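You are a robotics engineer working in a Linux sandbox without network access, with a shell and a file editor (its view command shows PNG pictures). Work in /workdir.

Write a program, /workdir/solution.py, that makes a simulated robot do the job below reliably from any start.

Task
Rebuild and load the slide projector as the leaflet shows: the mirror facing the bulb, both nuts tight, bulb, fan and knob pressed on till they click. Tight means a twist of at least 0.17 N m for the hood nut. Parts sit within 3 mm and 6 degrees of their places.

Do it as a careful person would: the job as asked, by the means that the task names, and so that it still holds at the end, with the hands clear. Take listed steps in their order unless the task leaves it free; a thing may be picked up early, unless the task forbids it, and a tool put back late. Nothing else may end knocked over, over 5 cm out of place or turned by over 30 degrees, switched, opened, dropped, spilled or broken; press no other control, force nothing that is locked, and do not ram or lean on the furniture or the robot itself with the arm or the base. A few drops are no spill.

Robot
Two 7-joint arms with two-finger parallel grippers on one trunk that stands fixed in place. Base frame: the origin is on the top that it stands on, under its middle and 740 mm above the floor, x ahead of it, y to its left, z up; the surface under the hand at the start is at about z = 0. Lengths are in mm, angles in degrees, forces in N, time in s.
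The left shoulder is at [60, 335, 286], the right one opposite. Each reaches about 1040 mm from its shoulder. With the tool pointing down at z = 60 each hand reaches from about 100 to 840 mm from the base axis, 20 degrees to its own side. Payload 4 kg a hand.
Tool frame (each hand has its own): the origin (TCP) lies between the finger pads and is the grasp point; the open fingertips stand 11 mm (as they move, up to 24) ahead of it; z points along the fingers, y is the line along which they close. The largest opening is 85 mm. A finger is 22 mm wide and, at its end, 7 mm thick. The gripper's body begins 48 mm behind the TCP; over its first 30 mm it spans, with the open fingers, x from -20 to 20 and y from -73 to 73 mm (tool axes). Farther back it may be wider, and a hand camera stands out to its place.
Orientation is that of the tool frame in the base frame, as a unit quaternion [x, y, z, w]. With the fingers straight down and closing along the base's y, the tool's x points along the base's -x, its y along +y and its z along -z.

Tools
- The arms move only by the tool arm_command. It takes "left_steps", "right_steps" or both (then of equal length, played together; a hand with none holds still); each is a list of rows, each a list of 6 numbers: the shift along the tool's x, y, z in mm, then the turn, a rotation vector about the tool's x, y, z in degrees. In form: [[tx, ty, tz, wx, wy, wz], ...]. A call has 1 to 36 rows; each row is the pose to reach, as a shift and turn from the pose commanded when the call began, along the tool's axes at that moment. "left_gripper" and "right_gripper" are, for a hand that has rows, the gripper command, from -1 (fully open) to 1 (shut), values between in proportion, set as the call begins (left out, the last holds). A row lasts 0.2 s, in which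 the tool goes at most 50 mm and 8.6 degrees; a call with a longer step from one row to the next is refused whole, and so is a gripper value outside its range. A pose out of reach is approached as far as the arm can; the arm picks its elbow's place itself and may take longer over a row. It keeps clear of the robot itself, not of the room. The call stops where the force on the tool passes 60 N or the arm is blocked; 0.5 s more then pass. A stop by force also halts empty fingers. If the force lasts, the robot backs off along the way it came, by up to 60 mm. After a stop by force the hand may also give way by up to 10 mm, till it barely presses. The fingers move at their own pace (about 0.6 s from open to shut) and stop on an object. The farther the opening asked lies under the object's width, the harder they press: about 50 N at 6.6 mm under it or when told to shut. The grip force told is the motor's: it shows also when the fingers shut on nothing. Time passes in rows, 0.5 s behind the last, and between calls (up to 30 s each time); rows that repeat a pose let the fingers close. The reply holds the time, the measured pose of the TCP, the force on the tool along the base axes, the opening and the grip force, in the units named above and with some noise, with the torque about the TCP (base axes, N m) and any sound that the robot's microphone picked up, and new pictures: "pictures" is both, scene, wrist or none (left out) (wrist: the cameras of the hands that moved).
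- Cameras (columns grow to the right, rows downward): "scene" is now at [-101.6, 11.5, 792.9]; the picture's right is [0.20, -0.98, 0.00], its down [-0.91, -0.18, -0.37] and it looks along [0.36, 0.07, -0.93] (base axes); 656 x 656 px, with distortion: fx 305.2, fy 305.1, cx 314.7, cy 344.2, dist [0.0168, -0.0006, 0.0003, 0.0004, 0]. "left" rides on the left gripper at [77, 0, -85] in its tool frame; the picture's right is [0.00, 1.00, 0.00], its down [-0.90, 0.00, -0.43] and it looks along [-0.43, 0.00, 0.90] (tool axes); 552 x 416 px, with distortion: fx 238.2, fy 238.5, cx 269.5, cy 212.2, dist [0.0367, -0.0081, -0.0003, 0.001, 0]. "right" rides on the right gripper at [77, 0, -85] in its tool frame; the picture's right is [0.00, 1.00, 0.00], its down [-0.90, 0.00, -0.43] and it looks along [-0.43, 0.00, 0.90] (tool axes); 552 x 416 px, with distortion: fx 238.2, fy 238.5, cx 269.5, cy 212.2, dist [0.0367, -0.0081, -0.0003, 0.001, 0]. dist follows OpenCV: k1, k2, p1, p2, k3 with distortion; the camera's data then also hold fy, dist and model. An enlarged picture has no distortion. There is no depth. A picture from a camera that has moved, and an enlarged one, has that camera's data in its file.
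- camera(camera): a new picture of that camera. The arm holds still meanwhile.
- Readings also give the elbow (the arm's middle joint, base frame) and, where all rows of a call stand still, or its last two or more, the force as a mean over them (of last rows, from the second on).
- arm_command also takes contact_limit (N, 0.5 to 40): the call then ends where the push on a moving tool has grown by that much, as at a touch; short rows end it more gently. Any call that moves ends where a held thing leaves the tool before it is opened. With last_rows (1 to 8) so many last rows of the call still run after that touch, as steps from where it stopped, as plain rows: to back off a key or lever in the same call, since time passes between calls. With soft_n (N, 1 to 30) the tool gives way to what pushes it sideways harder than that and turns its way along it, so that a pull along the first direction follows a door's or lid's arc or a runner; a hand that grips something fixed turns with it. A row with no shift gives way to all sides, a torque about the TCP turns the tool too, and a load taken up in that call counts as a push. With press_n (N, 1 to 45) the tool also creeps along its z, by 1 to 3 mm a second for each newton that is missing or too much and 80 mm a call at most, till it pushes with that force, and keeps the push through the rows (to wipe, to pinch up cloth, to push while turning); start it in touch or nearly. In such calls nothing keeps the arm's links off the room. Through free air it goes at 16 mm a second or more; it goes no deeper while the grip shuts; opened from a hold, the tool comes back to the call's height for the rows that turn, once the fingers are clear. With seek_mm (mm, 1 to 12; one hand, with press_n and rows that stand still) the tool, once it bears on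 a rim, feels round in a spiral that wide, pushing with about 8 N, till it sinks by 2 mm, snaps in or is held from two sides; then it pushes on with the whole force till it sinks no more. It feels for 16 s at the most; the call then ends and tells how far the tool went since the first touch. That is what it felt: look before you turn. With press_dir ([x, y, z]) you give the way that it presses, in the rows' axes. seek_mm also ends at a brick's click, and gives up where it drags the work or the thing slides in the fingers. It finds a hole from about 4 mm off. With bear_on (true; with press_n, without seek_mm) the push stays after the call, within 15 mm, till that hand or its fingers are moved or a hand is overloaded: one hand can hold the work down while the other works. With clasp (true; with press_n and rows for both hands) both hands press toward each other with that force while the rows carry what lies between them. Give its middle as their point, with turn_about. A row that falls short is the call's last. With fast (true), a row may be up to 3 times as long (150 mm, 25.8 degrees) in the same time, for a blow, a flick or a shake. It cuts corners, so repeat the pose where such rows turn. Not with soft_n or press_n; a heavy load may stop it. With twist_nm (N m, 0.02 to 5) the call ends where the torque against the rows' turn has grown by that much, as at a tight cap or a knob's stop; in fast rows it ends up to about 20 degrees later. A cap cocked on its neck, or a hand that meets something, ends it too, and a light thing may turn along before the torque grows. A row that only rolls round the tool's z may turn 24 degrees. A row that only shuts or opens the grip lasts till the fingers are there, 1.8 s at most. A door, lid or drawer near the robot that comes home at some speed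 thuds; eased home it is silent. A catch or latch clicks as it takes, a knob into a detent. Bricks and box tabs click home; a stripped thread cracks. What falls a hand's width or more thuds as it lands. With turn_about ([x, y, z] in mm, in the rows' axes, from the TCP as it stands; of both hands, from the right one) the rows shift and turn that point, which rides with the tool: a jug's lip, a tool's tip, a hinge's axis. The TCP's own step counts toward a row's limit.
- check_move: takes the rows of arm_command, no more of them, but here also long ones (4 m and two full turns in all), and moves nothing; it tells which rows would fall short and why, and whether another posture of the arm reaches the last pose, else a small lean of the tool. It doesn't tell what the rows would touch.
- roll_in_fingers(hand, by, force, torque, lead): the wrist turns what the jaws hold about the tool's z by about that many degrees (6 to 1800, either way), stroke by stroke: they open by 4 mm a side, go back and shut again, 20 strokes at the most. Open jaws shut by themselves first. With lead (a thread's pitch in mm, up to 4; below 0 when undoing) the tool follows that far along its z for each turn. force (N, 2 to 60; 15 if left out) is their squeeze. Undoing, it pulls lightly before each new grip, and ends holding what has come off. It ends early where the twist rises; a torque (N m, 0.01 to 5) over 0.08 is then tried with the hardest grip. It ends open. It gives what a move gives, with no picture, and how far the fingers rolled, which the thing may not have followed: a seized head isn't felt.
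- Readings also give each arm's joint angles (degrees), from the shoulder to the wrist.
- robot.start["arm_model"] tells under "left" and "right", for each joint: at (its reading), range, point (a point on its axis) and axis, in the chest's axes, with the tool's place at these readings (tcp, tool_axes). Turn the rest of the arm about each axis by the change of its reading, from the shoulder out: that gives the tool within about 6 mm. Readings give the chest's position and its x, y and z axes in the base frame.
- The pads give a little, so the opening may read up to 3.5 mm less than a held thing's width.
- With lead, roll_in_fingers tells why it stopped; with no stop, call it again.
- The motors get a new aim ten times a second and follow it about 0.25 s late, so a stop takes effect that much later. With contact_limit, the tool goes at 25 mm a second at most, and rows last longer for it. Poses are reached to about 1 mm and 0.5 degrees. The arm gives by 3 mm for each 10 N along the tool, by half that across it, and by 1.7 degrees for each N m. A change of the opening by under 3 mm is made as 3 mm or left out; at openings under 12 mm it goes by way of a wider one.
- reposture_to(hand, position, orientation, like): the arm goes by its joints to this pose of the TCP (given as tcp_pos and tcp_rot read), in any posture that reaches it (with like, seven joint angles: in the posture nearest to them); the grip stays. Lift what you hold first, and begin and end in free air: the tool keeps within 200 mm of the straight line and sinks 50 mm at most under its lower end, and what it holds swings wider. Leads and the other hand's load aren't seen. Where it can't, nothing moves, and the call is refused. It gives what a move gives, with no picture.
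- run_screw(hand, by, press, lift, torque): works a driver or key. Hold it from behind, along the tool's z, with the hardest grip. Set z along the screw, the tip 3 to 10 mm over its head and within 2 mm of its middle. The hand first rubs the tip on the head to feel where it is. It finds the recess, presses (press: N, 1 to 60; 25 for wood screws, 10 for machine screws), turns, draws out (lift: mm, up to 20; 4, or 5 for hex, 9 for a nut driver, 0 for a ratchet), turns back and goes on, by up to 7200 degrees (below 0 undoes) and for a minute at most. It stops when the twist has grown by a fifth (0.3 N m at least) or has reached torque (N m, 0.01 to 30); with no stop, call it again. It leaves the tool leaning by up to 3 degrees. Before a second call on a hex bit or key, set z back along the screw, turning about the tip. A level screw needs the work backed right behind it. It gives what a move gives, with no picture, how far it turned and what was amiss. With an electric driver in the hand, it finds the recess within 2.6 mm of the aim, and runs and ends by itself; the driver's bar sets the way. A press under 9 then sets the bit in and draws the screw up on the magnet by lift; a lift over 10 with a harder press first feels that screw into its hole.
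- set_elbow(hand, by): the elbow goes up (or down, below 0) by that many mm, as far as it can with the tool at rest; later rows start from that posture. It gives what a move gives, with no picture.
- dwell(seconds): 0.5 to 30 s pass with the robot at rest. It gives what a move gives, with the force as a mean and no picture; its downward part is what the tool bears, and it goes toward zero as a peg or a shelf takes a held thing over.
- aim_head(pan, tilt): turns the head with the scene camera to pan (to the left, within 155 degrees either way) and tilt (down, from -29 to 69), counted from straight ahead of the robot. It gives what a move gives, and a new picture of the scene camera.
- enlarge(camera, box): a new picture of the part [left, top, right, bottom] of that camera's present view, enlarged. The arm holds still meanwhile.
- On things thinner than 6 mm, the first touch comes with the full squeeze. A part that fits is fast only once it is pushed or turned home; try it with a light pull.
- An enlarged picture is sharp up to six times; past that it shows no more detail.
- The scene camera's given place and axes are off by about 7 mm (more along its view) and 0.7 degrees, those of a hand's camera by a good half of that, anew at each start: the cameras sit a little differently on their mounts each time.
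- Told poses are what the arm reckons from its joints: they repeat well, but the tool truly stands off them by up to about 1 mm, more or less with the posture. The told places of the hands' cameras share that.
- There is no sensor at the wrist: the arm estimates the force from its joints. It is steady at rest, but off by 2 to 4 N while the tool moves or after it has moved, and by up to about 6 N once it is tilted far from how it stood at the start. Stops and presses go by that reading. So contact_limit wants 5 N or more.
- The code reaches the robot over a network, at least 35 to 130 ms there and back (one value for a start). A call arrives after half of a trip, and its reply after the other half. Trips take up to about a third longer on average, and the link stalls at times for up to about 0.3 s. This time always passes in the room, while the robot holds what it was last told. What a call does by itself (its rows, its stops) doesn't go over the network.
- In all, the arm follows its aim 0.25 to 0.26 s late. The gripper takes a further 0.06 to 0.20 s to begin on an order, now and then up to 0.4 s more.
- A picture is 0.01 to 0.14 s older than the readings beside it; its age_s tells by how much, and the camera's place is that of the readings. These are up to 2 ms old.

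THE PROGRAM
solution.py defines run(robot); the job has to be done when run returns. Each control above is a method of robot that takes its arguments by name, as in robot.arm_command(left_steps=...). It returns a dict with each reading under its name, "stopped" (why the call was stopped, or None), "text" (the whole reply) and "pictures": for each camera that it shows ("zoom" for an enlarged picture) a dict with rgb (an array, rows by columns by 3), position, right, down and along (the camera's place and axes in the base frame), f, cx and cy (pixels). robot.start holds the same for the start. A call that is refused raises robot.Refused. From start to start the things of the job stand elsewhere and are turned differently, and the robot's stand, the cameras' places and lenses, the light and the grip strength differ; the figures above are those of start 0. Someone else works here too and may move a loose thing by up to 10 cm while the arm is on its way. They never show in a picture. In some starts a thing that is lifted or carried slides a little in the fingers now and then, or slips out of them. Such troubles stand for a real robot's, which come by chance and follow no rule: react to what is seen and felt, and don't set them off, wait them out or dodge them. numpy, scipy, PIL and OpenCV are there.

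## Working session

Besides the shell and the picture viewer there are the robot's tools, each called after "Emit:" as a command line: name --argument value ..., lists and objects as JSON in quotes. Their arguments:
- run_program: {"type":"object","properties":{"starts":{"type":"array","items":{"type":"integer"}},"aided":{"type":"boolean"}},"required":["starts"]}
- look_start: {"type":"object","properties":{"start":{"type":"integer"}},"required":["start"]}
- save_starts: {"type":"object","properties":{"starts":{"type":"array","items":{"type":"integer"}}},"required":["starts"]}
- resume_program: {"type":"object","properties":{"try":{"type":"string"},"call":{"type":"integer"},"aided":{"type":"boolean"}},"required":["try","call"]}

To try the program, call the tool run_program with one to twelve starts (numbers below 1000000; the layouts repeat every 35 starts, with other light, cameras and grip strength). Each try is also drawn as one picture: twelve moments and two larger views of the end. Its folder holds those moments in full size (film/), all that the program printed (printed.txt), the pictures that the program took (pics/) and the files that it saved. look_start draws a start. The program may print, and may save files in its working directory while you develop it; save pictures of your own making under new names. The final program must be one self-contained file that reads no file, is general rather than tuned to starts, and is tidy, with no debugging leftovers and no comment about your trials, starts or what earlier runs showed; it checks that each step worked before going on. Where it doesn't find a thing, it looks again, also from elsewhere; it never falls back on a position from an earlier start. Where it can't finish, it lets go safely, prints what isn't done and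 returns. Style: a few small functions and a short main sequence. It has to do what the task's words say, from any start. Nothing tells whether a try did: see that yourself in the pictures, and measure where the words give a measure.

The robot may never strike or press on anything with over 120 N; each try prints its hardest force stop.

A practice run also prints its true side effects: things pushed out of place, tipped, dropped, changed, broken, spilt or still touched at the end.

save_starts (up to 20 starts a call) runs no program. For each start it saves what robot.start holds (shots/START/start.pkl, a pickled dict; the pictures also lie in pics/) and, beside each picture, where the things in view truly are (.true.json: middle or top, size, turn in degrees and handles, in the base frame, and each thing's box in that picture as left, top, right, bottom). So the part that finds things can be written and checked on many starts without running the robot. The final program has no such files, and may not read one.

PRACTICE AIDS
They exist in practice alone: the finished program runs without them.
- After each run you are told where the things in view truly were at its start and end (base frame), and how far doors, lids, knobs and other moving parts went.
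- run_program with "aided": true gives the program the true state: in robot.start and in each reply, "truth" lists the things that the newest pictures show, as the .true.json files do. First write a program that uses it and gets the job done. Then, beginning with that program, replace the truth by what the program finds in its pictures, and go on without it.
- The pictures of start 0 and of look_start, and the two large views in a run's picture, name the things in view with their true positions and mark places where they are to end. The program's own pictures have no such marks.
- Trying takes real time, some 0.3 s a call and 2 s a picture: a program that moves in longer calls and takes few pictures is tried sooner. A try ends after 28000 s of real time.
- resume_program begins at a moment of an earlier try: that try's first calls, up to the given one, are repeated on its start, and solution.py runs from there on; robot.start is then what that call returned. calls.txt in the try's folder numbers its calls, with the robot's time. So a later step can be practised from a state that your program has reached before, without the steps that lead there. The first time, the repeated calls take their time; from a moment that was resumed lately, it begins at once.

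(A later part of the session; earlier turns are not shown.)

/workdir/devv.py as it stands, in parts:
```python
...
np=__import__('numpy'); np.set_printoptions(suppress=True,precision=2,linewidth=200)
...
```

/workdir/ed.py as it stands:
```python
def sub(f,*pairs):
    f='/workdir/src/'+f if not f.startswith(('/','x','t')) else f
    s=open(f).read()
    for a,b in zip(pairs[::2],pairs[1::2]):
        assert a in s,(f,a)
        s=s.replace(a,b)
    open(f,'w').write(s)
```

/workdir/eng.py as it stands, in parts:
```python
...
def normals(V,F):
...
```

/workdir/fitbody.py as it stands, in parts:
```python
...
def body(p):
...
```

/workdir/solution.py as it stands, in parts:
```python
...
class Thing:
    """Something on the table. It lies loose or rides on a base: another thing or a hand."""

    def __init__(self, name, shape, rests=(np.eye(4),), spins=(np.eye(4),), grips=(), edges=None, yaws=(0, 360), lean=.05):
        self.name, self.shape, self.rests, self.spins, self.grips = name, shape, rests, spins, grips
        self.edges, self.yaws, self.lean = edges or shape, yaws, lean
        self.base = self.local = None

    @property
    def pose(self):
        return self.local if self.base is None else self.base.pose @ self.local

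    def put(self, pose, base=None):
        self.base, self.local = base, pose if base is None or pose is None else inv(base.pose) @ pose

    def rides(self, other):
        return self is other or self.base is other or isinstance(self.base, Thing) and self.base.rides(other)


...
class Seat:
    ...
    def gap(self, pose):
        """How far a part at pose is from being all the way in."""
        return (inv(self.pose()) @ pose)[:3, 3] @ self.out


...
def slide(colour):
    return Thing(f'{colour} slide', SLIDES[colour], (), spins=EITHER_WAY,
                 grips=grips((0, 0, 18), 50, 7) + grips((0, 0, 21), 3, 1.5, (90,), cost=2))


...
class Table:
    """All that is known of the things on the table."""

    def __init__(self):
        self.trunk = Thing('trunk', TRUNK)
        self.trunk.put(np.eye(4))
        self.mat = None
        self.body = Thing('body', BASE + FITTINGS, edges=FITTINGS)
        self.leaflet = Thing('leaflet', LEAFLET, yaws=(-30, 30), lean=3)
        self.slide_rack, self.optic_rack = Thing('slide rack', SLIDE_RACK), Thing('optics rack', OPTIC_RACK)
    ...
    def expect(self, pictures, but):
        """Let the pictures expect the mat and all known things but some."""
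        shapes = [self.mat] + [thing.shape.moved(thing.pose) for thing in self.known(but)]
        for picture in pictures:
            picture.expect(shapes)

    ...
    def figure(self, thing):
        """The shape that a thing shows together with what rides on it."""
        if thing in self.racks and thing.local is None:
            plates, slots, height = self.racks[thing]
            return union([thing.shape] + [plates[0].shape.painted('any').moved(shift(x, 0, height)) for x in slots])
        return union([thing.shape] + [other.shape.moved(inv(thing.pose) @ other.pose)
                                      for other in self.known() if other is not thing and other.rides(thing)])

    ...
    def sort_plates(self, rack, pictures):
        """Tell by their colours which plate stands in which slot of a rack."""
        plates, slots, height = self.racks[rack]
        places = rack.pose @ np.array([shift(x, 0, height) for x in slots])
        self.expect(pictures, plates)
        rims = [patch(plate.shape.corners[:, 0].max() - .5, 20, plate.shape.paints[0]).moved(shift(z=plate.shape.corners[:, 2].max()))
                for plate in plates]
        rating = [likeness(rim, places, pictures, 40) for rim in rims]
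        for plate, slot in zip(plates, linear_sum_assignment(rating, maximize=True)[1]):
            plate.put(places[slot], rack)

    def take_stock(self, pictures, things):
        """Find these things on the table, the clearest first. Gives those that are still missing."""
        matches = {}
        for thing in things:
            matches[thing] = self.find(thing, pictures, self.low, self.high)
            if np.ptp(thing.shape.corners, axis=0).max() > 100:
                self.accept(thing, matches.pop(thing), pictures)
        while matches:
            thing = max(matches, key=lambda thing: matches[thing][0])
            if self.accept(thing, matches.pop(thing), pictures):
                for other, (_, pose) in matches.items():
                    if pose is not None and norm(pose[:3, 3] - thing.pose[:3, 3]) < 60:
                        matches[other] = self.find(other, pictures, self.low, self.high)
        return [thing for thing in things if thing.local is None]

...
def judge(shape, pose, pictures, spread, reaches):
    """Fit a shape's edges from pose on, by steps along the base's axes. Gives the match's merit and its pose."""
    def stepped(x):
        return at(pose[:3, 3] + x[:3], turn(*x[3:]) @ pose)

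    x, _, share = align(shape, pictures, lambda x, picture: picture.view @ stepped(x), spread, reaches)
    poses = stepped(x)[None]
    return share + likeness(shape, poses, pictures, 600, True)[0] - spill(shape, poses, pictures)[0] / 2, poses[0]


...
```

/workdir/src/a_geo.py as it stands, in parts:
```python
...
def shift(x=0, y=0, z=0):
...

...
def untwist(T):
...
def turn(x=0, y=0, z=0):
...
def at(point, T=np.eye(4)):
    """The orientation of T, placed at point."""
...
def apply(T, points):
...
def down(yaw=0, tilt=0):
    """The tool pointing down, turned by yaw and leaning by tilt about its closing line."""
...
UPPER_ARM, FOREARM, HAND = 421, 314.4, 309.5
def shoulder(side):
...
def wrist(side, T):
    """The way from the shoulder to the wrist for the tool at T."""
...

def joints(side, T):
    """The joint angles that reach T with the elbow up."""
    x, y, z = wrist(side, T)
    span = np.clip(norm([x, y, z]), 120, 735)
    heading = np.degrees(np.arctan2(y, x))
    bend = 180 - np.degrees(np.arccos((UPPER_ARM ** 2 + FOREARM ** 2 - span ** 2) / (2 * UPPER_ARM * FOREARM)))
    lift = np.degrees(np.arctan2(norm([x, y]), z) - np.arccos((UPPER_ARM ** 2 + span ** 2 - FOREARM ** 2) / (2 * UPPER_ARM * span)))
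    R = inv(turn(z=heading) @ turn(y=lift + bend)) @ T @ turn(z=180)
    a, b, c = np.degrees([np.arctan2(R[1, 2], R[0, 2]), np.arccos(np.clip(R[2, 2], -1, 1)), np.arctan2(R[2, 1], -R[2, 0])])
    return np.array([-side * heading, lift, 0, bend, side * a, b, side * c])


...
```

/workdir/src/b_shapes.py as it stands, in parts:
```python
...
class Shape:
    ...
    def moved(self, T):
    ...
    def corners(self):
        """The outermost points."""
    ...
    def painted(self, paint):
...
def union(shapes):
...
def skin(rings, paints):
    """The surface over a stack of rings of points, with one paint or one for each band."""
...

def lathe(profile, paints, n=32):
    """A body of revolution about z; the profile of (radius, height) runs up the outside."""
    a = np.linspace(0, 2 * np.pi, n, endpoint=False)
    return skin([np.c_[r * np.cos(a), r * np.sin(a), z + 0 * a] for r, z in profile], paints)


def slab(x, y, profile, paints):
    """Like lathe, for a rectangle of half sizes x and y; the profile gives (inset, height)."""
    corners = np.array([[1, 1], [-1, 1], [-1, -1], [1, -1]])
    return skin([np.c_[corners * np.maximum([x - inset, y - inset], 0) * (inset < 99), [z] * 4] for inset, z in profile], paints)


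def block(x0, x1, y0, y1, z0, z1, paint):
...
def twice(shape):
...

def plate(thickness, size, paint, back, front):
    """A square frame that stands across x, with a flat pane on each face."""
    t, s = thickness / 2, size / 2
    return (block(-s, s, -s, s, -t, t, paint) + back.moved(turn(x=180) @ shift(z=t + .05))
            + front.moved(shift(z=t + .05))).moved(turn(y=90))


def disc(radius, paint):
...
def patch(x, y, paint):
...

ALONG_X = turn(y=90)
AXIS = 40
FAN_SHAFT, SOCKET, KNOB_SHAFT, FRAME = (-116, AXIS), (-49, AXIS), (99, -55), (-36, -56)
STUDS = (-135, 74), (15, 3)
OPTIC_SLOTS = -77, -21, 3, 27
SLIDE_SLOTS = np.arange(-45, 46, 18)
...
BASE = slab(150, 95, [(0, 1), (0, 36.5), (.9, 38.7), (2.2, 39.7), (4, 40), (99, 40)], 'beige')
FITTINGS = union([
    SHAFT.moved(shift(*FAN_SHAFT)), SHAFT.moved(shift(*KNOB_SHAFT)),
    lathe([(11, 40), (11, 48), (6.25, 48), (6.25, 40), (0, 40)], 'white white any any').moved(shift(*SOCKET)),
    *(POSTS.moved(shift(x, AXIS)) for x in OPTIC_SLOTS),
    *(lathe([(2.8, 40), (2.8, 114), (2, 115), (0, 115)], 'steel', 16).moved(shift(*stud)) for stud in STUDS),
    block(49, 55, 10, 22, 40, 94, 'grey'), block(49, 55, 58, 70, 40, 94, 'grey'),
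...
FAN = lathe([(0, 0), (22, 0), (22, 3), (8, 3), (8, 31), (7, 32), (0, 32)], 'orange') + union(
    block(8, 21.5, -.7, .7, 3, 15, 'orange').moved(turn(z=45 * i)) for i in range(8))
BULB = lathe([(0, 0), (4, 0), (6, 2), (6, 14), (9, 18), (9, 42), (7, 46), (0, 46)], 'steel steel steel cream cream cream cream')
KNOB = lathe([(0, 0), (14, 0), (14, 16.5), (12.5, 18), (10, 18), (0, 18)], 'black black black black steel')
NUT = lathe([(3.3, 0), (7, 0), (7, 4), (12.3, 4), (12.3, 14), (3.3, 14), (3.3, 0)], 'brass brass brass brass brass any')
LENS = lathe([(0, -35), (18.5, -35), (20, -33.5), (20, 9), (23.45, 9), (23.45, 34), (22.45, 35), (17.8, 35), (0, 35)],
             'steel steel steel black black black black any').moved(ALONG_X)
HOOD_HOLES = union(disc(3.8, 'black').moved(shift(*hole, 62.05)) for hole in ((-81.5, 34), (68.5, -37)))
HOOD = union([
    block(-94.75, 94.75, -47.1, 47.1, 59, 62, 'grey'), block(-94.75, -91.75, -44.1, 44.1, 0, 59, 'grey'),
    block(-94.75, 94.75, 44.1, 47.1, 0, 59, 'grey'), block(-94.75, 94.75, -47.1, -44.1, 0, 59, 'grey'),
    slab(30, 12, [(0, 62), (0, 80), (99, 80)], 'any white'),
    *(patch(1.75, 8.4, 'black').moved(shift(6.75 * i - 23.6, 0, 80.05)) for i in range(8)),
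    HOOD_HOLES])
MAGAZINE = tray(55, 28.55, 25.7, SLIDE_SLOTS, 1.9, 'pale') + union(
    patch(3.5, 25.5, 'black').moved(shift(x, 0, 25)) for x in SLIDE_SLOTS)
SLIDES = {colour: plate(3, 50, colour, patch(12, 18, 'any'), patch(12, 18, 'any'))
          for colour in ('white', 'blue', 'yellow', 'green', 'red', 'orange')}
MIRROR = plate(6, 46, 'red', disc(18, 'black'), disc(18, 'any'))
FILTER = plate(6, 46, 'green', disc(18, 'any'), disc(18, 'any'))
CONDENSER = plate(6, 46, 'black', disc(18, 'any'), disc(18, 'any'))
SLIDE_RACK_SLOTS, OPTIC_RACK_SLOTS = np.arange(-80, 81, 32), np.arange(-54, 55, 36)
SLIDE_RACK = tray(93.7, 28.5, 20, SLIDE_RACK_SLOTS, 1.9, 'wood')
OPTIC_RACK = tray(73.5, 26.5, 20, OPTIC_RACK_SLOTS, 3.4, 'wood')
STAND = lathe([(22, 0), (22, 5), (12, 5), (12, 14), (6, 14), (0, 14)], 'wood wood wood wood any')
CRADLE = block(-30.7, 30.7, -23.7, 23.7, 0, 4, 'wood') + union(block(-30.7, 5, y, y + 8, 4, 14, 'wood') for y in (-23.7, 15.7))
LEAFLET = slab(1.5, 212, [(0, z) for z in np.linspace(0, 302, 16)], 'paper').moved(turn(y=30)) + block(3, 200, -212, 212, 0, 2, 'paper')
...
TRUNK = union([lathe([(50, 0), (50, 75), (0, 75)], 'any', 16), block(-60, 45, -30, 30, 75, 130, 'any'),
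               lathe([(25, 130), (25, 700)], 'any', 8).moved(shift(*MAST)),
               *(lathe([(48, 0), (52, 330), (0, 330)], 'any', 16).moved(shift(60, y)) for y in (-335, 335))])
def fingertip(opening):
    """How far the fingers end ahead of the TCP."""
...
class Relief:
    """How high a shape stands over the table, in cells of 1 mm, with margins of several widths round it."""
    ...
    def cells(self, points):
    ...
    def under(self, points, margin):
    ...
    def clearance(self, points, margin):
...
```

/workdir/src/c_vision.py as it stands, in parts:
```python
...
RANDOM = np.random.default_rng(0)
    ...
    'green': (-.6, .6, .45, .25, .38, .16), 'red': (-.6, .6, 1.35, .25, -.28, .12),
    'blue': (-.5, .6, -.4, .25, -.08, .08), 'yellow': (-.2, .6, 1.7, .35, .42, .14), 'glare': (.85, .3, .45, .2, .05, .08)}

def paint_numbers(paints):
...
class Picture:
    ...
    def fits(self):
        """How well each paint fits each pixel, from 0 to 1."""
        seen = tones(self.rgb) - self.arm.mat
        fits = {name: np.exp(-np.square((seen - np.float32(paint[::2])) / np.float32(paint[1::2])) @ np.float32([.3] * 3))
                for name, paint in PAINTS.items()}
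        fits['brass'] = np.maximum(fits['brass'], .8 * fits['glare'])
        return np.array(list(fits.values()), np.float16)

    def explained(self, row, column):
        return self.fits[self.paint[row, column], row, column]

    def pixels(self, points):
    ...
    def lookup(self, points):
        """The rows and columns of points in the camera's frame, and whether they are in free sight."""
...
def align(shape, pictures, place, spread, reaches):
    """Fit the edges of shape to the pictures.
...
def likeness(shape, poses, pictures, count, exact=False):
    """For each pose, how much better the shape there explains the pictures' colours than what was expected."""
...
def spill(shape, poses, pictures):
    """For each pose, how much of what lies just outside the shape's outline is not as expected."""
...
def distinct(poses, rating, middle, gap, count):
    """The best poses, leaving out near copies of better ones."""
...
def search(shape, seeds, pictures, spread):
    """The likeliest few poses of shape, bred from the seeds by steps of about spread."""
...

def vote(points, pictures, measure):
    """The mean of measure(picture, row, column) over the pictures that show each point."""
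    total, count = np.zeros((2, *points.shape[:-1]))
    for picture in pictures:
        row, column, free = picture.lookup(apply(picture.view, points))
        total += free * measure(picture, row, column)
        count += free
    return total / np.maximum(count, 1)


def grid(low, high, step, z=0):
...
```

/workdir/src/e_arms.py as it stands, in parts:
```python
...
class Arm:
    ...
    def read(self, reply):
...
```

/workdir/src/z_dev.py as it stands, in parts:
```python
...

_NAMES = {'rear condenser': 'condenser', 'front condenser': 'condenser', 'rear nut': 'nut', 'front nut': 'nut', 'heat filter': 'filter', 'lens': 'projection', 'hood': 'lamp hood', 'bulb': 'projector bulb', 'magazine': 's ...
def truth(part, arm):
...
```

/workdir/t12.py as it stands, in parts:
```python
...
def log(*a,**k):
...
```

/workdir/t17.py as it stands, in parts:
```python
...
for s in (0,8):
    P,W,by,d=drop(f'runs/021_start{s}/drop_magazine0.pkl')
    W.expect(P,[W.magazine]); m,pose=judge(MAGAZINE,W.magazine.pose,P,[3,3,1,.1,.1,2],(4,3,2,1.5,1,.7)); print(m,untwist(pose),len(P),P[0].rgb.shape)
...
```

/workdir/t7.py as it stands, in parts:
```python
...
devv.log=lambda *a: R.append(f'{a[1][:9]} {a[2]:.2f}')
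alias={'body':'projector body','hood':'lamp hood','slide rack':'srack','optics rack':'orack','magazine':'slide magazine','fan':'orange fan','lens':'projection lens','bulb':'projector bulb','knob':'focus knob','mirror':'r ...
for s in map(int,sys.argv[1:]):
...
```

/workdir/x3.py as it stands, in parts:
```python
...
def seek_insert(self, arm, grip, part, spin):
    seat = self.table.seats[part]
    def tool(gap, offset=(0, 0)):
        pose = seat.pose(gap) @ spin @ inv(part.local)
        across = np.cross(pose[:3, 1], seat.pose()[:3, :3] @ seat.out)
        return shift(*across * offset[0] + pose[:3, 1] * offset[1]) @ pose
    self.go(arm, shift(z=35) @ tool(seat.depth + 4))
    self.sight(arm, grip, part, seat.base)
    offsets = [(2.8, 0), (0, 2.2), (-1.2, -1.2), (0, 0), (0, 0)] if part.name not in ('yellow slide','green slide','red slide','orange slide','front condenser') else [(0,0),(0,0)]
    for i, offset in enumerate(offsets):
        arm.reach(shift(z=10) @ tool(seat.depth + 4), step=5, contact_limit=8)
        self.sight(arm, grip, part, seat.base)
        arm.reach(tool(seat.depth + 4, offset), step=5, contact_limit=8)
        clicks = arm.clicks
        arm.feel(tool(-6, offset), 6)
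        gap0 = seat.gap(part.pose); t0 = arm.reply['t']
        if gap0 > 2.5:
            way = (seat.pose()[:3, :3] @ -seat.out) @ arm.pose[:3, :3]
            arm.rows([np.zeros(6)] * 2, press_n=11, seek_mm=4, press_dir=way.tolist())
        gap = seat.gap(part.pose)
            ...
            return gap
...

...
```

```bash
cd /workdir; cp -r src src_old; grep -h -m3 'roll_in_fingers' runs/020_start9/log.txt | cut -c1-700; grep -h -m4 'seek_mm' runs/021_start6/log.txt | cut -c150-800; python3 - <<'E'
from ed import sub
s=open('src/a_geo.py').read()
s=s[:s.index('def joints(side, T):')]+'''def arm_angles(way, tip):
    """Heading, lift and bend of an arm, elbow up, that puts the point tip of its forearm at way from the shoulder."""
    out, length = np.sqrt(max(way[0] ** 2 + way[1] ** 2 - tip[1] ** 2, 1)), np.hypot(tip[0], tip[2])
    span = np.clip(np.hypot(out, way[2]), abs(UPPER_ARM - length) + 1, UPPER_ARM + length - 1)
    return np.degrees([np.arctan2(way[1], way[0]) - np.arctan2(tip[1], out),
                       np.arctan2(out, way[2]) - np.arccos((UPPER_ARM ** 2 + span ** 2 - length ** 2) / (2 * UPPER_ARM * span)),
                       np.arccos((span ** 2 - UPPER_ARM ** 2 - length ** 2) / (2 * UPPER_ARM * length)) - np.arctan2(tip[0], tip[2])])


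def joints(side, T):
    """The joint angles that reach T with the elbow up."""
    heading, lift, bend = arm_angles(wrist(side, T), (0, 0, FOREARM))
    R = turn(y=-lift - bend) @ turn(z=-heading) @ T
    a, b, c = np.degrees([np.arctan2(R[1, 2], R[0, 2]), np.arccos(np.clip(R[2, 2], -1, 1)), np.arctan2(-R[2, 1], R[2, 0])])
    return np.array([-side * heading, lift, 0, bend, side * a, b, side * c])


def tool_at(side, point, q):
    """The tool's pose at point, or as near as the arm gets, when the three joints of the wrist stand at q."""
    hand = shift(z=FOREARM) @ turn(z=side * q[0]) @ turn(y=q[1]) @ turn(z=side * q[2] + 180) @ shift(z=HAND)
    heading, lift, bend = arm_angles(point - shoulder(side), hand[:3, 3])
    return shift(*shoulder(side)) @ turn(z=heading) @ turn(y=lift) @ shift(z=UPPER_ARM) @ turn(y=np.clip(bend, 15, 143)) @ hand
'''
open('src/a_geo.py','w').write(s)
sub('b_shapes.py','''def plate(thickness, size, paint, back, front):
    """A square frame that stands across x, with a flat pane on each face."""
    t, s = thickness / 2, size / 2
    return (block(-s, s, -s, s, -t, t, paint) + back.moved(turn(x=180) @ shift(z=t + .05))
            + front.moved(shift(z=t + .05))).moved(turn(y=90))
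''','''def plate(thickness, rim, window, paint):
    """A frame that stands across x; its rim and its window are rings of points."""
    rings = [np.c_[[side * thickness / 2] * len(ring), ring] for side in (-1, 1) for ring in [0 * window, window, rim][::-side]]
    return skin(rings, f'any {paint} {paint} {paint} any')
''',
'''    corners = np.array([[1, 1], [-1, 1], [-1, -1], [1, -1]])
    return skin([np.c_[corners *''','''    return skin([np.c_[SQUARE *''',
'''    a = np.linspace(0, 2 * np.pi, n, endpoint=False)
    return skin([np.c_[r * np.cos(a), r * np.sin(a), z + 0 * a] for r, z in profile], paints)
''','''    return skin([np.c_[r * circle(n), [z] * n] for r, z in profile], paints)
''',
'''def lathe(profile''','''def circle(n):
    angles = np.arange(n) * 2 * np.pi / n
    return np.c_[np.cos(angles), np.sin(angles)]


def lathe(profile''',
'''ALONG_X = turn(y=90)
''','''SQUARE = np.array([[1, 1], [-1, 1], [-1, -1], [1, -1]])
ALONG_X = turn(y=90)
''',
"""'steel steel steel black black black black any').moved(ALONG_X)""","""'steel steel steel black black black black any')""",
'''SLIDES = {colour: plate(3, 50, colour, patch(12, 18, 'any'), patch(12, 18, 'any'))
          for colour in ('white', 'blue', 'yellow', 'green', 'red', 'orange')}
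MIRROR = plate(6, 46, 'red', disc(18, 'black'), disc(18, 'any'))
FILTER = plate(6, 46, 'green', disc(18, 'any'), disc(18, 'any'))
CONDENSER = plate(6, 46, 'black', disc(18, 'any'), disc(18, 'any'))
''','''SLIDES = {colour: plate(3, SQUARE * 25, SQUARE * [18, 12], colour) for colour in ('white', 'blue', 'yellow', 'green', 'red', 'orange')}
LANDSCAPE = twice(union(patch(1.5, 15, paint).moved(shift(1.5, 0, z) @ ALONG_X) for paint, z in (('sky', 9), ('hill', -9))))
MIRROR, FILTER, CONDENSER = (plate(6, 23 * circle(24) / abs(circle(24)).max(1, keepdims=True), 18 * circle(24), colour)
                             for colour in ('red', 'green', 'black'))
MIRROR_FACES = disc(15, 'shine').moved(ALONG_X @ shift(z=3)) + disc(15, 'black').moved(turn(y=-90) @ shift(z=3))
''')
E
cat > /tmp/t.py <<'E'
exec(open('/workdir/src_old/a_geo.py').read()); old=joints; tp=tool_pose
exec(open('/workdir/src/a_geo.py').read())
r=np.random.default_rng(0)
for i in range(5):
    side=r.choice([-1,1]); q=np.array([r.uniform(-80,80),r.uniform(0,60),0,r.uniform(40,130),r.uniform(-70,70),r.uniform(20,110),r.uniform(-160,160)])
    T=tp(side,q); print(abs(joints(side,T)-q).max().round(4),abs(tool_at(side,T[:3,3],q[4:])-T).max().round(4))
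exec(open('/workdir/src/b_shapes.py').read())
print(MIRROR.normals[[0,24,48,72,96]],MIRROR.quads[[0,24,48,72,96]].mean(1), LANDSCAPE.normals,LANDSCAPE.quads.mean(1),MIRROR_FACES.normals[[0,-1]],MIRROR_FACES.quads[[0,-1]].mean(1))
E
python3 /tmp/t.py
```

```text
   #219 t=600.6 roll_in_fingers right   {'by': 1800, 'force': 15, 'torque': 0.24, 'lead': 1} -> [456.2, 18.8, 134.5] F[0.4, 1.2, -0.8] o36.8 q[  64   43   40   86  -30   62 -172] ['fingers rolled: 920.0', 'strokes: 6']
   #220 t=672.1 roll_in_fingers right   {'by': 1800, 'force': 15, 'torque': 0.24, 'lead': 1} -> [455.7, 18.9, 131.3] F[1.8, 0.6, 0.7] o35.9 q[  65   43   41   86  -29   62 -173] ['fingers rolled: 900.0', 'strokes: 6']
   #221 t=710.6 roll_in_fingers right   {'by': 1800, 'force': 15, 'torque': 0.24, 'lead': 1} -> [455.6, 17.4, 129.8] F[0.7, 1.7, 0.1] o36.3 q[  54   40   21   85  -15   58 -108] ['fingers rolled: 321.0', 'strokes: 4', 'stopped: the twist at the wrist rose to the torque asked for']
5762302122]} -> [346.6, 81.2, 89.8] F[0.1, -0.6, 2.1] o16.0 q[ 43  30 -11 117  30  38  57] ['the left tool went since the first touch: [-1.9, -1.5, -9.4]', 'stopped in row 2 (left hand): it sank and bears again, or is held from two sides; the commanded pose is now the measured one']
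12376615593]} -> [347.3, 80.9, 89.0] F[0.2, 1.2, 1.2] o16.0 q[ 42  30 -12 117  30  39  56] ['the left tool went since the first touch: [1.5, -2.2, -10.0]', 'stopped in row 2 (left hand): it sank and bears again, or is held from two sides; the commanded pose is now the measured one']
441429939]} -> [348.0, 81.1, 88.8] F[-0.3, 0.4, 1.7] o16.0 q[ 43  31 -12 116  30  40  56] ['the left tool went since the first touch: [0.3, 3.1, -9.6]', 'stopped in row 2 (left hand): it sank and bears again, or is held from two sides; the commanded pose is now the measured one']
0012818116]} -> [366.4, 12.4, 89.2] F[-1.0, -0.8, -2.1] o17.6 q[ 36  61   1  63 -15  96 -18] ['the left tool went since the first touch: [1.1, 3.3, -7.1]', 'stopped in row 2 (left hand): it sank and bears again, or is held from two sides; the commanded pose is now the measured one']
0.0 0.0
0.0 0.0
0.0 0.0
0.0 0.0
0.0 0.0
[[-1.  0.  0.]
 [-1.  0.  0.]
 [-0.  1.  0.]
 [ 1.  0.  0.]
 [ 1.  0.  0.]] [[-3.          8.84666622  1.1646857 ]
 [-3.         20.34666622  2.70539356]
 [ 0.         23.          3.08141571]
 [ 3.         20.34666622  2.70539356]
 [ 3.          8.84666622  1.1646857 ]] [[ 1.0000000e+00  0.0000000e+00  6.1232340e-17]
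 [ 1.0000000e+00  0.0000000e+00  6.1232340e-17]
 [ 1.0000000e+00  0.0000000e+00  6.1232340e-17]
 [ 1.0000000e+00  0.0000000e+00  6.1232340e-17]
 [ 1.0000000e+00  0.0000000e+00  6.1232340e-17]
 [ 1.0000000e+00  0.0000000e+00  6.1232340e-17]
 [ 1.0000000e+00  0.0000000e+00  6.1232340e-17]
 [ 1.0000000e+00  0.0000000e+00  6.1232340e-17]
 [-1.0000000e+00  1.2246468e-16  6.1232340e-17]
 [-1.0000000e+00  1.2246468e-16  6.1232340e-17]
 [-1.0000000e+00  1.2246468e-16  6.1232340e-17]
 [-1.0000000e+00  1.2246468e-16  6.1232340e-17]
 [-1.0000000e+00  1.2246468e-16  6.1232340e-17]
 [-1.0000000e+00  1.2246468e-16  6.1232340e-17]
 [-1.0000000e+00  1.2246468e-16  6.1232340e-17]
 [-1.0000000e+00  1.2246468e-16  6.1232340e-17]] [[ 1.50000000e+00  7.50000000e+00  9.00000000e+00]
 [ 1.50000000e+00  0.00000000e+00  9.75000000e+00]
 [ 1.50000000e+00 -7.50000000e+00  9.00000000e+00]
 [ 1.50000000e+00  0.00000000e+00  8.25000000e+00]
 [ 1.50000000e+00  7.50000000e+00 -9.00000000e+00]
 [ 1.50000000e+00  0.00000000e+00 -8.25000000e+00]
 [ 1.50000000e+00 -7.50000000e+00 -9.00000000e+00]
 [ 1.50000000e+00  0.00000000e+00 -9.75000000e+00]
 [-1.50000000e+00 -7.50000000e+00  9.00000000e+00]
 [-1.50000000e+00  9.18485099e-17  9.75000000e+00]
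 [-1.50000000e+00  7.50000000e+00  9.00000000e+00]
 [-1.50000000e+00  9.18485099e-17  8.25000000e+00]
 [-1.50000000e+00 -7.50000000e+00 -9.00000000e+00]
 [-1.50000000e+00  9.18485099e-17 -8.25000000e+00]
 [-1.50000000e+00  7.50000000e+00 -9.00000000e+00]
 [-1.50000000e+00  9.18485099e-17 -9.75000000e+00]] [[ 1.000000e+00  0.000000e+00  6.123234e-17]
 [-1.000000e+00  0.000000e+00  6.123234e-17]] [[ 3.          0.97057142 -7.37222185]
 [-3.         -0.97057142  7.37222185]]
```

```bash
cd /workdir; cat > src/d_things.py <<'E'


# ---------------------------------------------------------------- the things

STILL = [np.eye(4)]
EITHER_WAY = [np.eye(4), turn(z=180)]
ROUND = [turn(z=a) for a in range(0, 360, 15)]
SQUARELY = [turn(x=a) @ flip for a in range(0, 360, 90) for flip in EITHER_WAY]
TUMBLES = [turn(*way) for way in Rotation.from_quat(RANDOM.normal(size=(300, 4))).as_rotvec(degrees=True)]
LEANS = 0, 12, -12, 25, -25, 40, -40


class Thing:
    """Something on the table. It lies loose or rides on a base: another thing or a hand.

    rests are the ways it lies on the table and spins the turns that leave it as good as it was.
    twins are the turns that keep its outline; its marks tell those apart. It is carried by pace mm a row.
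    """

    def __init__(self, name, shape, grips=(), rests=STILL, spins=STILL, twins=STILL, marks=None, pace=20):
        self.name, self.shape, self.edges, self.grips, self.rests = name, shape, shape, grips, rests
        self.spins, self.twins, self.marks, self.pace = spins, twins, marks, pace
        self.base = self.local = None
        self.fast, self.slots = False, []

    @property
    def pose(self):
        return self.local if self.base is None else self.base.pose @ self.local

    @property
    def middle(self):
        return apply(self.pose, self.shape.corners.mean(0))

    def put(self, pose, base=None):
        self.base, self.local = base, pose if base is None else inv(base.pose) @ pose

    def rides(self, other):
        return self is other or self.base is other or isinstance(self.base, Thing) and self.base.rides(other)


class Grip:
    """A way to hold a part: the tool's pose in the part's frame."""

    def __init__(self, tool, width, cost):
        self.tool, self.width, self.cost = tool, width, cost
        self.wide, self.loose = width + 13, max(width + 7, 12.5)

    def holds(self, opening):
        return max(self.width - 4.5, 1) < opening < self.width + 2


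def grips(width, across, heights, tilts=LEANS, yaws=(0,), rolls=(0,), cost=0):
    """Grips whose fingertips reach as deep as they can within across of the part's axis and between two heights."""
    found = []
    for tilt, yaw, roll in itertools.product(tilts, yaws, rolls):
        way = down(0, tilt)[[0, 2], 2].round(3)
        x, z = np.sign(way) * ([across, np.ptp(heights) / 2] - 11 * abs(way[::-1])) + [0, np.mean(heights)]
        found.append(Grip(turn(x=roll) @ turn(z=yaw) @ shift(x, 0, z) @ down(0, tilt) @ shift(z=-fingertip(width)), width, cost))
    return found


def both_ways(*angles):
    return [*angles, *(-angle for angle in angles)]


class Seat:
    """A place for a part on a base. It goes in by depth, against the direction out, and is let go short of the end."""

    def __init__(self, base, local, depth, out=(0, 0, 1), short=0, force=12, clicks=False, screws=False):
        self.base, self.local, self.depth, self.out, self.short = base, local, depth, np.array(out), short
        self.force, self.clicks, self.screws = force, clicks, screws
        self.entered = max(depth - 5, (depth + short) / 2)

    def pose(self, gap=0):
        return (self.base.pose if self.base else np.eye(4)) @ shift(*self.out * gap) @ self.local

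    @property
    def way(self):
        """The direction out, in the base frame."""
        return (self.pose(1) - self.pose())[:3, 3]

    def gap(self, pose):
        """How far a part at pose is from being all the way in."""
        return (pose - self.pose())[:3, 3] @ self.way

    def holds(self, part):
        """Whether the part is here for good."""
        return part.base is self.base and (part.fast if self.clicks or self.screws else self.gap(part.pose) < 2)


def flat_part(name, shape, face_heights, spins=EITHER_WAY, marks=None):
    """A slide or an optic, to be held by its edges or its faces, or picked up where it lies flat."""
    half, size = shape.corners[:, 0].max(), np.ptp(shape.corners[:, 1])
    ways = 2 // len(spins)
    holds = grips(size, 11, (size / 2 - 14, 40), yaws=(0, 180)[:ways], cost=half / 3)
    for cost, height in enumerate(face_heights):
        holds += grips(2 * half, 11, (height, 40), yaws=(90, -90)[:ways], cost=cost + 3 - half)
    holds += grips(size, half + 1, (1, 21), both_ways(30, 45, 60, 75, 90), (0, 180)[:ways], range(0, 360, 90), cost=4)
    return Thing(name, shape, holds, [shift(z=half) @ turn(y=way) for way in (90, -90)[:ways]], spins, SQUARELY, marks)


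def round_part(name, shape, holds):
    """A nut or a knob, which can be turned over by way of its side."""
    radius, _, height = shape.corners.max(0)
    holds += grips(holds[0].width, radius - .5, (.5, height - .5), [*both_ways(45, 55, 90, 125, 135), 180], cost=2)
    return Thing(name, shape, holds, [np.eye(4), shift(-height / 2, 0, radius) @ ALONG_X, shift(z=height) @ turn(y=180)], ROUND)


class Table:
    """All that is known of the things on the table."""

    def __init__(self):
        self.trunk = Thing('trunk', TRUNK)
        self.trunk.put(np.eye(4))
        self.body = body = Thing('body', BASE + FITTINGS)
        self.body.edges = FITTINGS
        self.leaflet = Thing('leaflet', LEAFLET)
        self.fan = Thing('fan', FAN, grips(16, 11, (17, 40)) + grips(43.5, 14, (1, 23), both_ways(45, 60, 75), (0, 15, 30), cost=2),
                         STILL + [shift(z=22 * np.sin(np.radians(abs(tilt)))) @ turn(y=tilt) for tilt in (20, 40)], ROUND[::3])
        self.bulb = Thing('bulb', BULB, grips(18, 8.5, (20, 39), both_ways(45, 55, 65, 75, 90, 105, 120)) + grips(18, 11, (24, 50), LEANS[:5], cost=1)
                          + [Grip(shift(z=23) @ turn(x=roll) @ down() @ shift(z=4 - fingertip(46)), 46, 6) for roll in (90, -90)],
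                          [shift(-23, 0, 9) @ ALONG_X], ROUND, pace=12)
        self.optics = [flat_part('mirror', MIRROR, (11.5, 17), STILL, MIRROR_FACES)] + [
            flat_part(name, shape, (11.5, 17))
            for name, shape in (('rear condenser', CONDENSER), ('heat filter', FILTER), ('front condenser', CONDENSER))]
        self.hood = Thing('hood', HOOD, grips(24, 11, (64.5, 90), yaws=(0, 180)), twins=EITHER_WAY, marks=HOOD_HOLES)
        self.nuts = [round_part(name, NUT, grips(24.5, 11, (4, 30))) for name in ('rear nut', 'front nut')]
        self.knob = round_part('knob', KNOB, grips(28, 11, (3, 30)))
        self.lens = Thing('lens', LENS, grips(46.9, 10, (12, 34), both_ways(35, 50, 65, 78, 90, 102, 115, 130, 145)),
                          [shift(z=22.9) @ turn(y=85.3)], ROUND, pace=12)
        self.magazine = Thing('magazine', MAGAZINE, grips(57.1, 11, (17.5, 40)), spins=EITHER_WAY)
        self.slides = [flat_part(f'{colour} slide', shape, [19.5], marks=LANDSCAPE) for colour, shape in SLIDES.items()]
        self.racks = {Thing('slide rack', SLIDE_RACK, spins=EITHER_WAY): (self.slides, SLIDE_RACK_SLOTS, 31),
                      Thing('optics rack', OPTIC_RACK, spins=EITHER_WAY): (self.optics, OPTIC_RACK_SLOTS, 29)}
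        for rack, (plates, slots, height) in self.racks.items():
            for plate in plates:
                plate.slots = [Seat(rack, shift(x, 0, height) @ flip, 14, force=8) for x in slots for flip in EITHER_WAY[:2 // len(plate.spins)]]
        self.loose = [body, self.leaflet, self.hood, *self.racks, self.magazine, Thing('cradle', CRADLE), Thing('stand', STAND, spins=ROUND),
                      self.fan, self.lens, self.bulb, *self.nuts, self.knob]
        self.seats = {
            self.fan: Seat(body, shift(*FAN_SHAFT, 44), 11, clicks=True),
            self.bulb: Seat(body, shift(*SOCKET, 40), 8, clicks=True),
            **{plate: Seat(body, shift(x, AXIS, 63), 20) for plate, x in zip(self.optics, OPTIC_SLOTS)},
            self.hood: Seat(body, shift(-53.5, AXIS, 40), 16),
            **{nut: Seat(body, shift(*stud, 102), 13, short=6, screws=True) for nut, stud in zip(self.nuts, STUDS)},
            self.knob: Seat(body, shift(*KNOB_SHAFT, 44), 11, clicks=True),
            self.lens: Seat(body, shift(100.2, AXIS, 65) @ ALONG_X, 44, out=(1, 0, 0), force=8),
            self.magazine: Seat(body, shift(*FRAME, 40), 8, short=5, force=8),
            **{slide: Seat(self.magazine, shift(x, 0, 29), 22) for slide, x in zip(self.slides, SLIDE_SLOTS)}}

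    def known(self, but=()):
        return [thing for thing in (self.trunk, *self.loose, *self.optics, *self.slides)
                if thing.local is not None and not any(thing.rides(other) for other in but)]

    def expect(self, pictures, but):
        """Let the pictures expect the mat and all known things but some."""
        shapes = [self.mat] + [thing.shape.moved(thing.pose) for thing in self.known(but)]
        for picture in pictures:
            picture.expect(shapes)

    def relief(self, but):
        return Relief(union(thing.shape.moved(thing.pose) for thing in self.known(but)))

    def measure_mat(self, pictures):
        ground = grid((-200, -900), (900, 900), 10)
        blue = vote(ground, pictures, lambda picture: picture.fit(['mat'])) > .45
        xs, ys = ground[blue.sum(1) > 25, 0, 0], ground[0, blue.sum(0) > 15, 1]
        self.low, self.high = np.array([xs[0], ys[0]]), np.array([xs[-1], ys[-1]]) + 10
        self.mat = union(patch(25, 25, 'mat').moved(shift(*corner + [25, 25, -1]))
                         for corner in grid(self.low - 10, self.high - 20, 50).reshape(-1, 3))

    def stops(self, part, relief):
        """Where a part can be set down on its way: in the free slots of its rack and on the roomiest spots of the mat."""
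        spots = grid(np.maximum(self.low + 80, (150, -500)), np.minimum(self.high - 80, (560, 501)), 20).reshape(-1, 3)
        room = cv2.distanceTransform(np.uint8(relief.heights[0] == 0), cv2.DIST_L2, 3)[relief.cells(spots)]
        roomy = room > norm(part.shape.corners - part.shape.corners.mean(0), axis=1).max() + 12
        rating = room.clip(0, 90) - abs(spots[:, 1]) / 10 - norm(spots - part.middle, axis=1) / 20
        spots = distinct(np.array([shift(*spot) for spot in spots])[roomy], rating[roomy], np.zeros(3), 100, 7)
        return [slot for slot in part.slots if slot.base.local is not None and relief.clearance(slot.pose()[None, :3, 3], 8) > 0] + [
            Seat(None, spot @ turn(z=yaw) @ rest, 8, force=8) for spot in spots for rest in part.rests for yaw in self.yaws(part, rest, 30)]

    def yaws(self, thing, rest, step):
        """The different ways that a thing can be turned on the table."""
        if thing is self.leaflet:
            return np.arange(-30, 31, step)
        return np.arange(0, 360 / len(thing.spins) if abs(rest[2, 2]) > .99 else 360, step)

    def figure(self, thing):
        """The shape that a thing shows together with what rides on it."""
        if thing in self.racks and thing.local is None:
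            plates, slots, height = self.racks[thing]
            return union([thing.shape] + [plates[0].shape.painted('any').moved(shift(x, 0, height)) for x in slots])
        return union([thing.shape] + [other.shape.moved(inv(thing.pose) @ other.pose)
                                      for other in self.known() if other is not thing and other.rides(thing)])

    def find(self, thing, pictures, fallen=False):
        """The merit and the pose of the best match for a thing that rests on the table or, if fallen, lies anyhow."""
        self.expect(pictures, [thing])
        shape, relief, rest = self.figure(thing), self.relief([thing]), thing.rests[0]
        middle, size = shape.corners.mean(0), np.ptp(apply(rest, shape.corners)[:, :2], axis=0)
        step = np.clip(size.min() / 5, 4, 20)
        angle = np.degrees(step / size.max())
        heights = apply(rest, middle)[2] + np.arange(0, 130 if fallen else 1, step)
        spots = np.vstack([grid(self.low, self.high, step, z).reshape(-1, 3) for z in heights])
        spots = spots[relief.under(spots, 15) + size.max() > spots[:, 2] if fallen else relief.under(spots, 3) == 0]
        votes = vote(spots, pictures, lambda picture: picture.surprise(set(shape.paints) - {'any'}, size.min() / 5))
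        spots = spots[np.argsort(-votes)[:500 if fallen else 1500]]
        ways = [turn(z=yaw) @ rest for yaw in self.yaws(thing, rest, 2 * angle)] + TUMBLES * fallen
        seeds = np.repeat([ways @ shift(*-middle)], len(spots), 0)
        seeds[..., :3, 3] += spots[:, None]
        free = np.array([1, 1, fallen, fallen, fallen, 1])
        poses = list(search(shape, seeds.reshape(-1, 4, 4), pictures, free * np.repeat([step / 2, angle], 3)))
        poses += [at(apply(poses[0], middle), poses[0] @ flip) @ shift(*-middle) for flip in (turn(z=180), turn(x=180))[:1 + fallen]]
        spread = np.maximum(free * np.repeat([step, 6], 3), [0, 0, .3, .05, 3 if thing is self.leaflet else .05, 0])
        matches = [judge(shape, pose, pictures, spread, np.geomspace(1.3 * step, 1.5, 6)) for pose in poses]
        if fallen and thing.local is not None:
            matches += [judge(shape, pose, pictures, [2] * 6, (3, 2, 1.5, 1.5)) for pose in (thing.pose, self.seats[thing].pose())]
        return max(matches, key=lambda match: match[0])

    def settle(self, thing, pose, pictures, trust):
        """Note a thing as found at pose: which way round it is, and whether it stands in its seat or in a slot."""
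        twins, foot = pose @ thing.twins, thing.shape.corners[thing.shape.corners[:, 2] < thing.shape.corners[:, 2].min() + 1]
        rating = likeness(thing.marks, twins, pictures, 200) if thing.marks else np.zeros(len(twins))
        log('marks', thing.name, rating)  #dev
        if trust and thing.local is not None:
            moved = np.array([norm(apply(twin, foot) - apply(thing.pose, foot), axis=1).mean() for twin in twins])
            rating += (moved < 8) - moved / 1000
        pose = twins[rating.argmax()]
        if thing.spins is ROUND:
            pose = pose @ turn(z=np.degrees(np.arctan2(pose[2, 1], pose[2, 0])))
        thing.put(pose)
        seats = [self.seats[thing], *thing.slots] if thing in self.seats else []
        for seat, spin in itertools.product([seat for seat in seats if seat.base.local is not None], thing.spins):
            gap = seat.gap(pose)
            if -3 < gap < seat.entered and norm(untwist(inv(seat.pose(gap) @ spin) @ pose) / [3, 3, 3, 6, 6, 12]) < 1:
                thing.put(seat.pose(gap) @ spin, seat.base)

    def sort_plates(self, rack, pictures):
        """Tell by their colours which plate stands in which slot of a rack."""
        plates, slots, height = self.racks[rack]
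        places = rack.pose @ np.array([shift(x, 0, height) for x in slots])
        self.expect(pictures, plates)
        rims = [patch(plate.shape.corners[:, 0].max() - .5, 20, plate.shape.paints[len(plate.shape.paints) // 2])
                .moved(shift(z=plate.shape.corners[:, 2].max())) for plate in plates]
        rating = [likeness(rim, places, pictures, 40) for rim in rims]
        for plate, slot in zip(plates, linear_sum_assignment(rating, maximize=True)[1]):
            plate.put(places[slot], rack)

    def take_stock(self, pictures, things):
        """Find these things on the table, the clearest first."""
        matches = {}
        for thing in things:
            matches[thing] = self.find(thing, pictures)
            if np.ptp(thing.shape.corners, axis=0).max() > 100:
                self.accept(thing, *matches.pop(thing), pictures)
        while matches:
            thing = max(matches, key=lambda thing: matches[thing][0])
            if self.accept(thing, *matches.pop(thing), pictures):
                for other, (_, pose) in matches.items():
                    if norm(pose[:3, 3] - thing.pose[:3, 3]) < 60:
                        matches[other] = self.find(other, pictures)

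    def accept(self, thing, merit, pose, pictures, least=.75, trust=True):
        """Note a match if it is good enough, and tell whether it is."""
        log('match', thing.name, merit, pose)  #dev
        if merit > least:
            fresh = thing.local is None
            self.settle(thing, pose, pictures, trust)
            if fresh and thing in self.racks:
                self.sort_plates(thing, pictures)
        return merit > least


def judge(shape, pose, pictures, spread, reaches):
    """Fit a shape's edges from pose on, by steps along the base's axes. Gives the match's merit and its pose."""
    def stepped(x):
        return at(pose[:3, 3] + x[:3], turn(*x[3:]) @ pose)

    x, _, share = align(shape, pictures, lambda x, picture: picture.view @ stepped(x), spread, reaches)
    poses = stepped(x)[None]
    return share + likeness(shape, poses, pictures, 600, True)[0] - spill(shape, poses, pictures)[0] / 2, poses[0]
E
python3 - <<'E'
from ed import sub
sub('c_vision.py','''def vote(points, pictures, measure):
    """The mean of measure(picture, row, column) over the pictures that show each point."""
    total, count = np.zeros((2, *points.shape[:-1]))
    for picture in pictures:
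        row, column, free = picture.lookup(apply(picture.view, points))
        total += free * measure(picture, row, column)
        count += free
    return total / np.maximum(count, 1)
''','''def vote(points, pictures, measure):
    """What the image measure(picture) tells of each point, on the whole, in the pictures that show it."""
    total, count = np.zeros((2, *points.shape[:-1]))
    for picture in pictures:
        row, column, free = picture.lookup(apply(picture.view, points))
        total += free * measure(picture)[row, column]
        count += free
    return total / (count + .5)
''','''    def explained(self, row, column):
        return self.fits[self.paint[row, column], row, column]
''','''    def fit(self, paints):
        return np.float32(self.fits[paint_numbers(paints)].max(0))

    def explained(self, row, column):
        return self.fits[self.paint[row, column], row, column]

    def surprise(self, paints, blur):
        """How much better than what was expected these paints fit round each pixel."""
        better = self.fit(paints) - np.take_along_axis(self.fits, self.paint[None], 0)[0]
        return cv2.GaussianBlur(np.maximum(better, 0), (0, 0), blur)
''',"""'glare': (.85, .3, .45, .2, .05, .08)}""","""'glare': (.85, .3, .45, .2, .05, .08),
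    'sky': (-.1, .6, -.1, .3, 0, .08), 'hill': (-1.2, .6, .6, .3, .2, .15), 'shine': (0, 99, 0, 99, 0, 99)}""",
"""        fits['brass'] = np.maximum(fits['brass'], .8 * fits['glare'])
""","""        fits['brass'], fits['shine'] = np.maximum(fits['brass'], .8 * fits['glare']), 1 - fits['black']
""")
E
cat t13.py | head -40; cat t17.py | head -30
```

```text
from t12 import *
import t12; t12.R=[]
def why(arm,tool,opening,rel,rise=130):
    if abs(tool[2, 1]) > .22 or tool[2, 2] > -.35: return None
    q, own = joints(arm.side, tool), shoulder(arm.side)[:2]
    spans = [norm(wrist(arm.side, shift(z=z) @ tool)) for z in (0, rise / 2, rise)]
    hand = np.linspace(*apply(tool, [[0, 0, -HAND], [0, 0, -90]])[:, :2], 10)
    links = np.r_[np.linspace(own, hand[0], 30), hand]
    room = (norm(links - MAST, axis=1).min() - 85, norm(links - own * [1, -1], axis=1).min() - 135, norm(hand - own, axis=1).min() - 120)
    P=hand_points(int(opening)); Q=apply(tool,P); c=Q[:,2]-rel.under(Q,1)
    return f"span {min(spans):.0f}-{max(spans):.0f} j6 {q[5]:.0f} j7 {q[6]:.0f} room {np.round(room)} clr {c.min():.1f}@{P[c.argmin()].round()} s={arm.strain(tool,opening,rel):.1f}"
for a in sys.argv[1:]:
    s,name,end,gs=a.split(':'); s=int(s)
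    b,t=layout(s)
    for part,base,seat in steps(t):
        if part.name==name: break
        part.put(base.pose@seat,base)
    rel=t.relief([part]); print(s,name,untwist(part.pose))
    for arm in b.arms:
      for gi in map(int,gs.split(',')):
        g=part.grips[gi]
        pose,o=(part.pose,g.wide) if end=='pick' else (shift(z=g.drop)@base.pose@seat,g.loose)
        for sp in part.spins:
            w=why(arm,pose@sp@g.tool,o,rel)
            if w: print('  ',arm.name,gi,w)
from devv import *
ims=[]
for s in (0,8):
    P,W,by,d=drop(f'runs/021_start{s}/drop_magazine0.pkl')
    W.expect(P,[W.magazine]); m,pose=judge(MAGAZINE,W.magazine.pose,P,[3,3,1,.1,.1,2],(4,3,2,1.5,1,.7)); print(m,untwist(pose),len(P),P[0].rgb.shape)
    for p in P[:2]: ims.append(draw(p,[(MAGAZINE,pose)],1.3))
cv2.imwrite('tmp/m.jpg',np.vstack([np.hstack(ims[:2]),np.hstack(ims[2:4])]))
```

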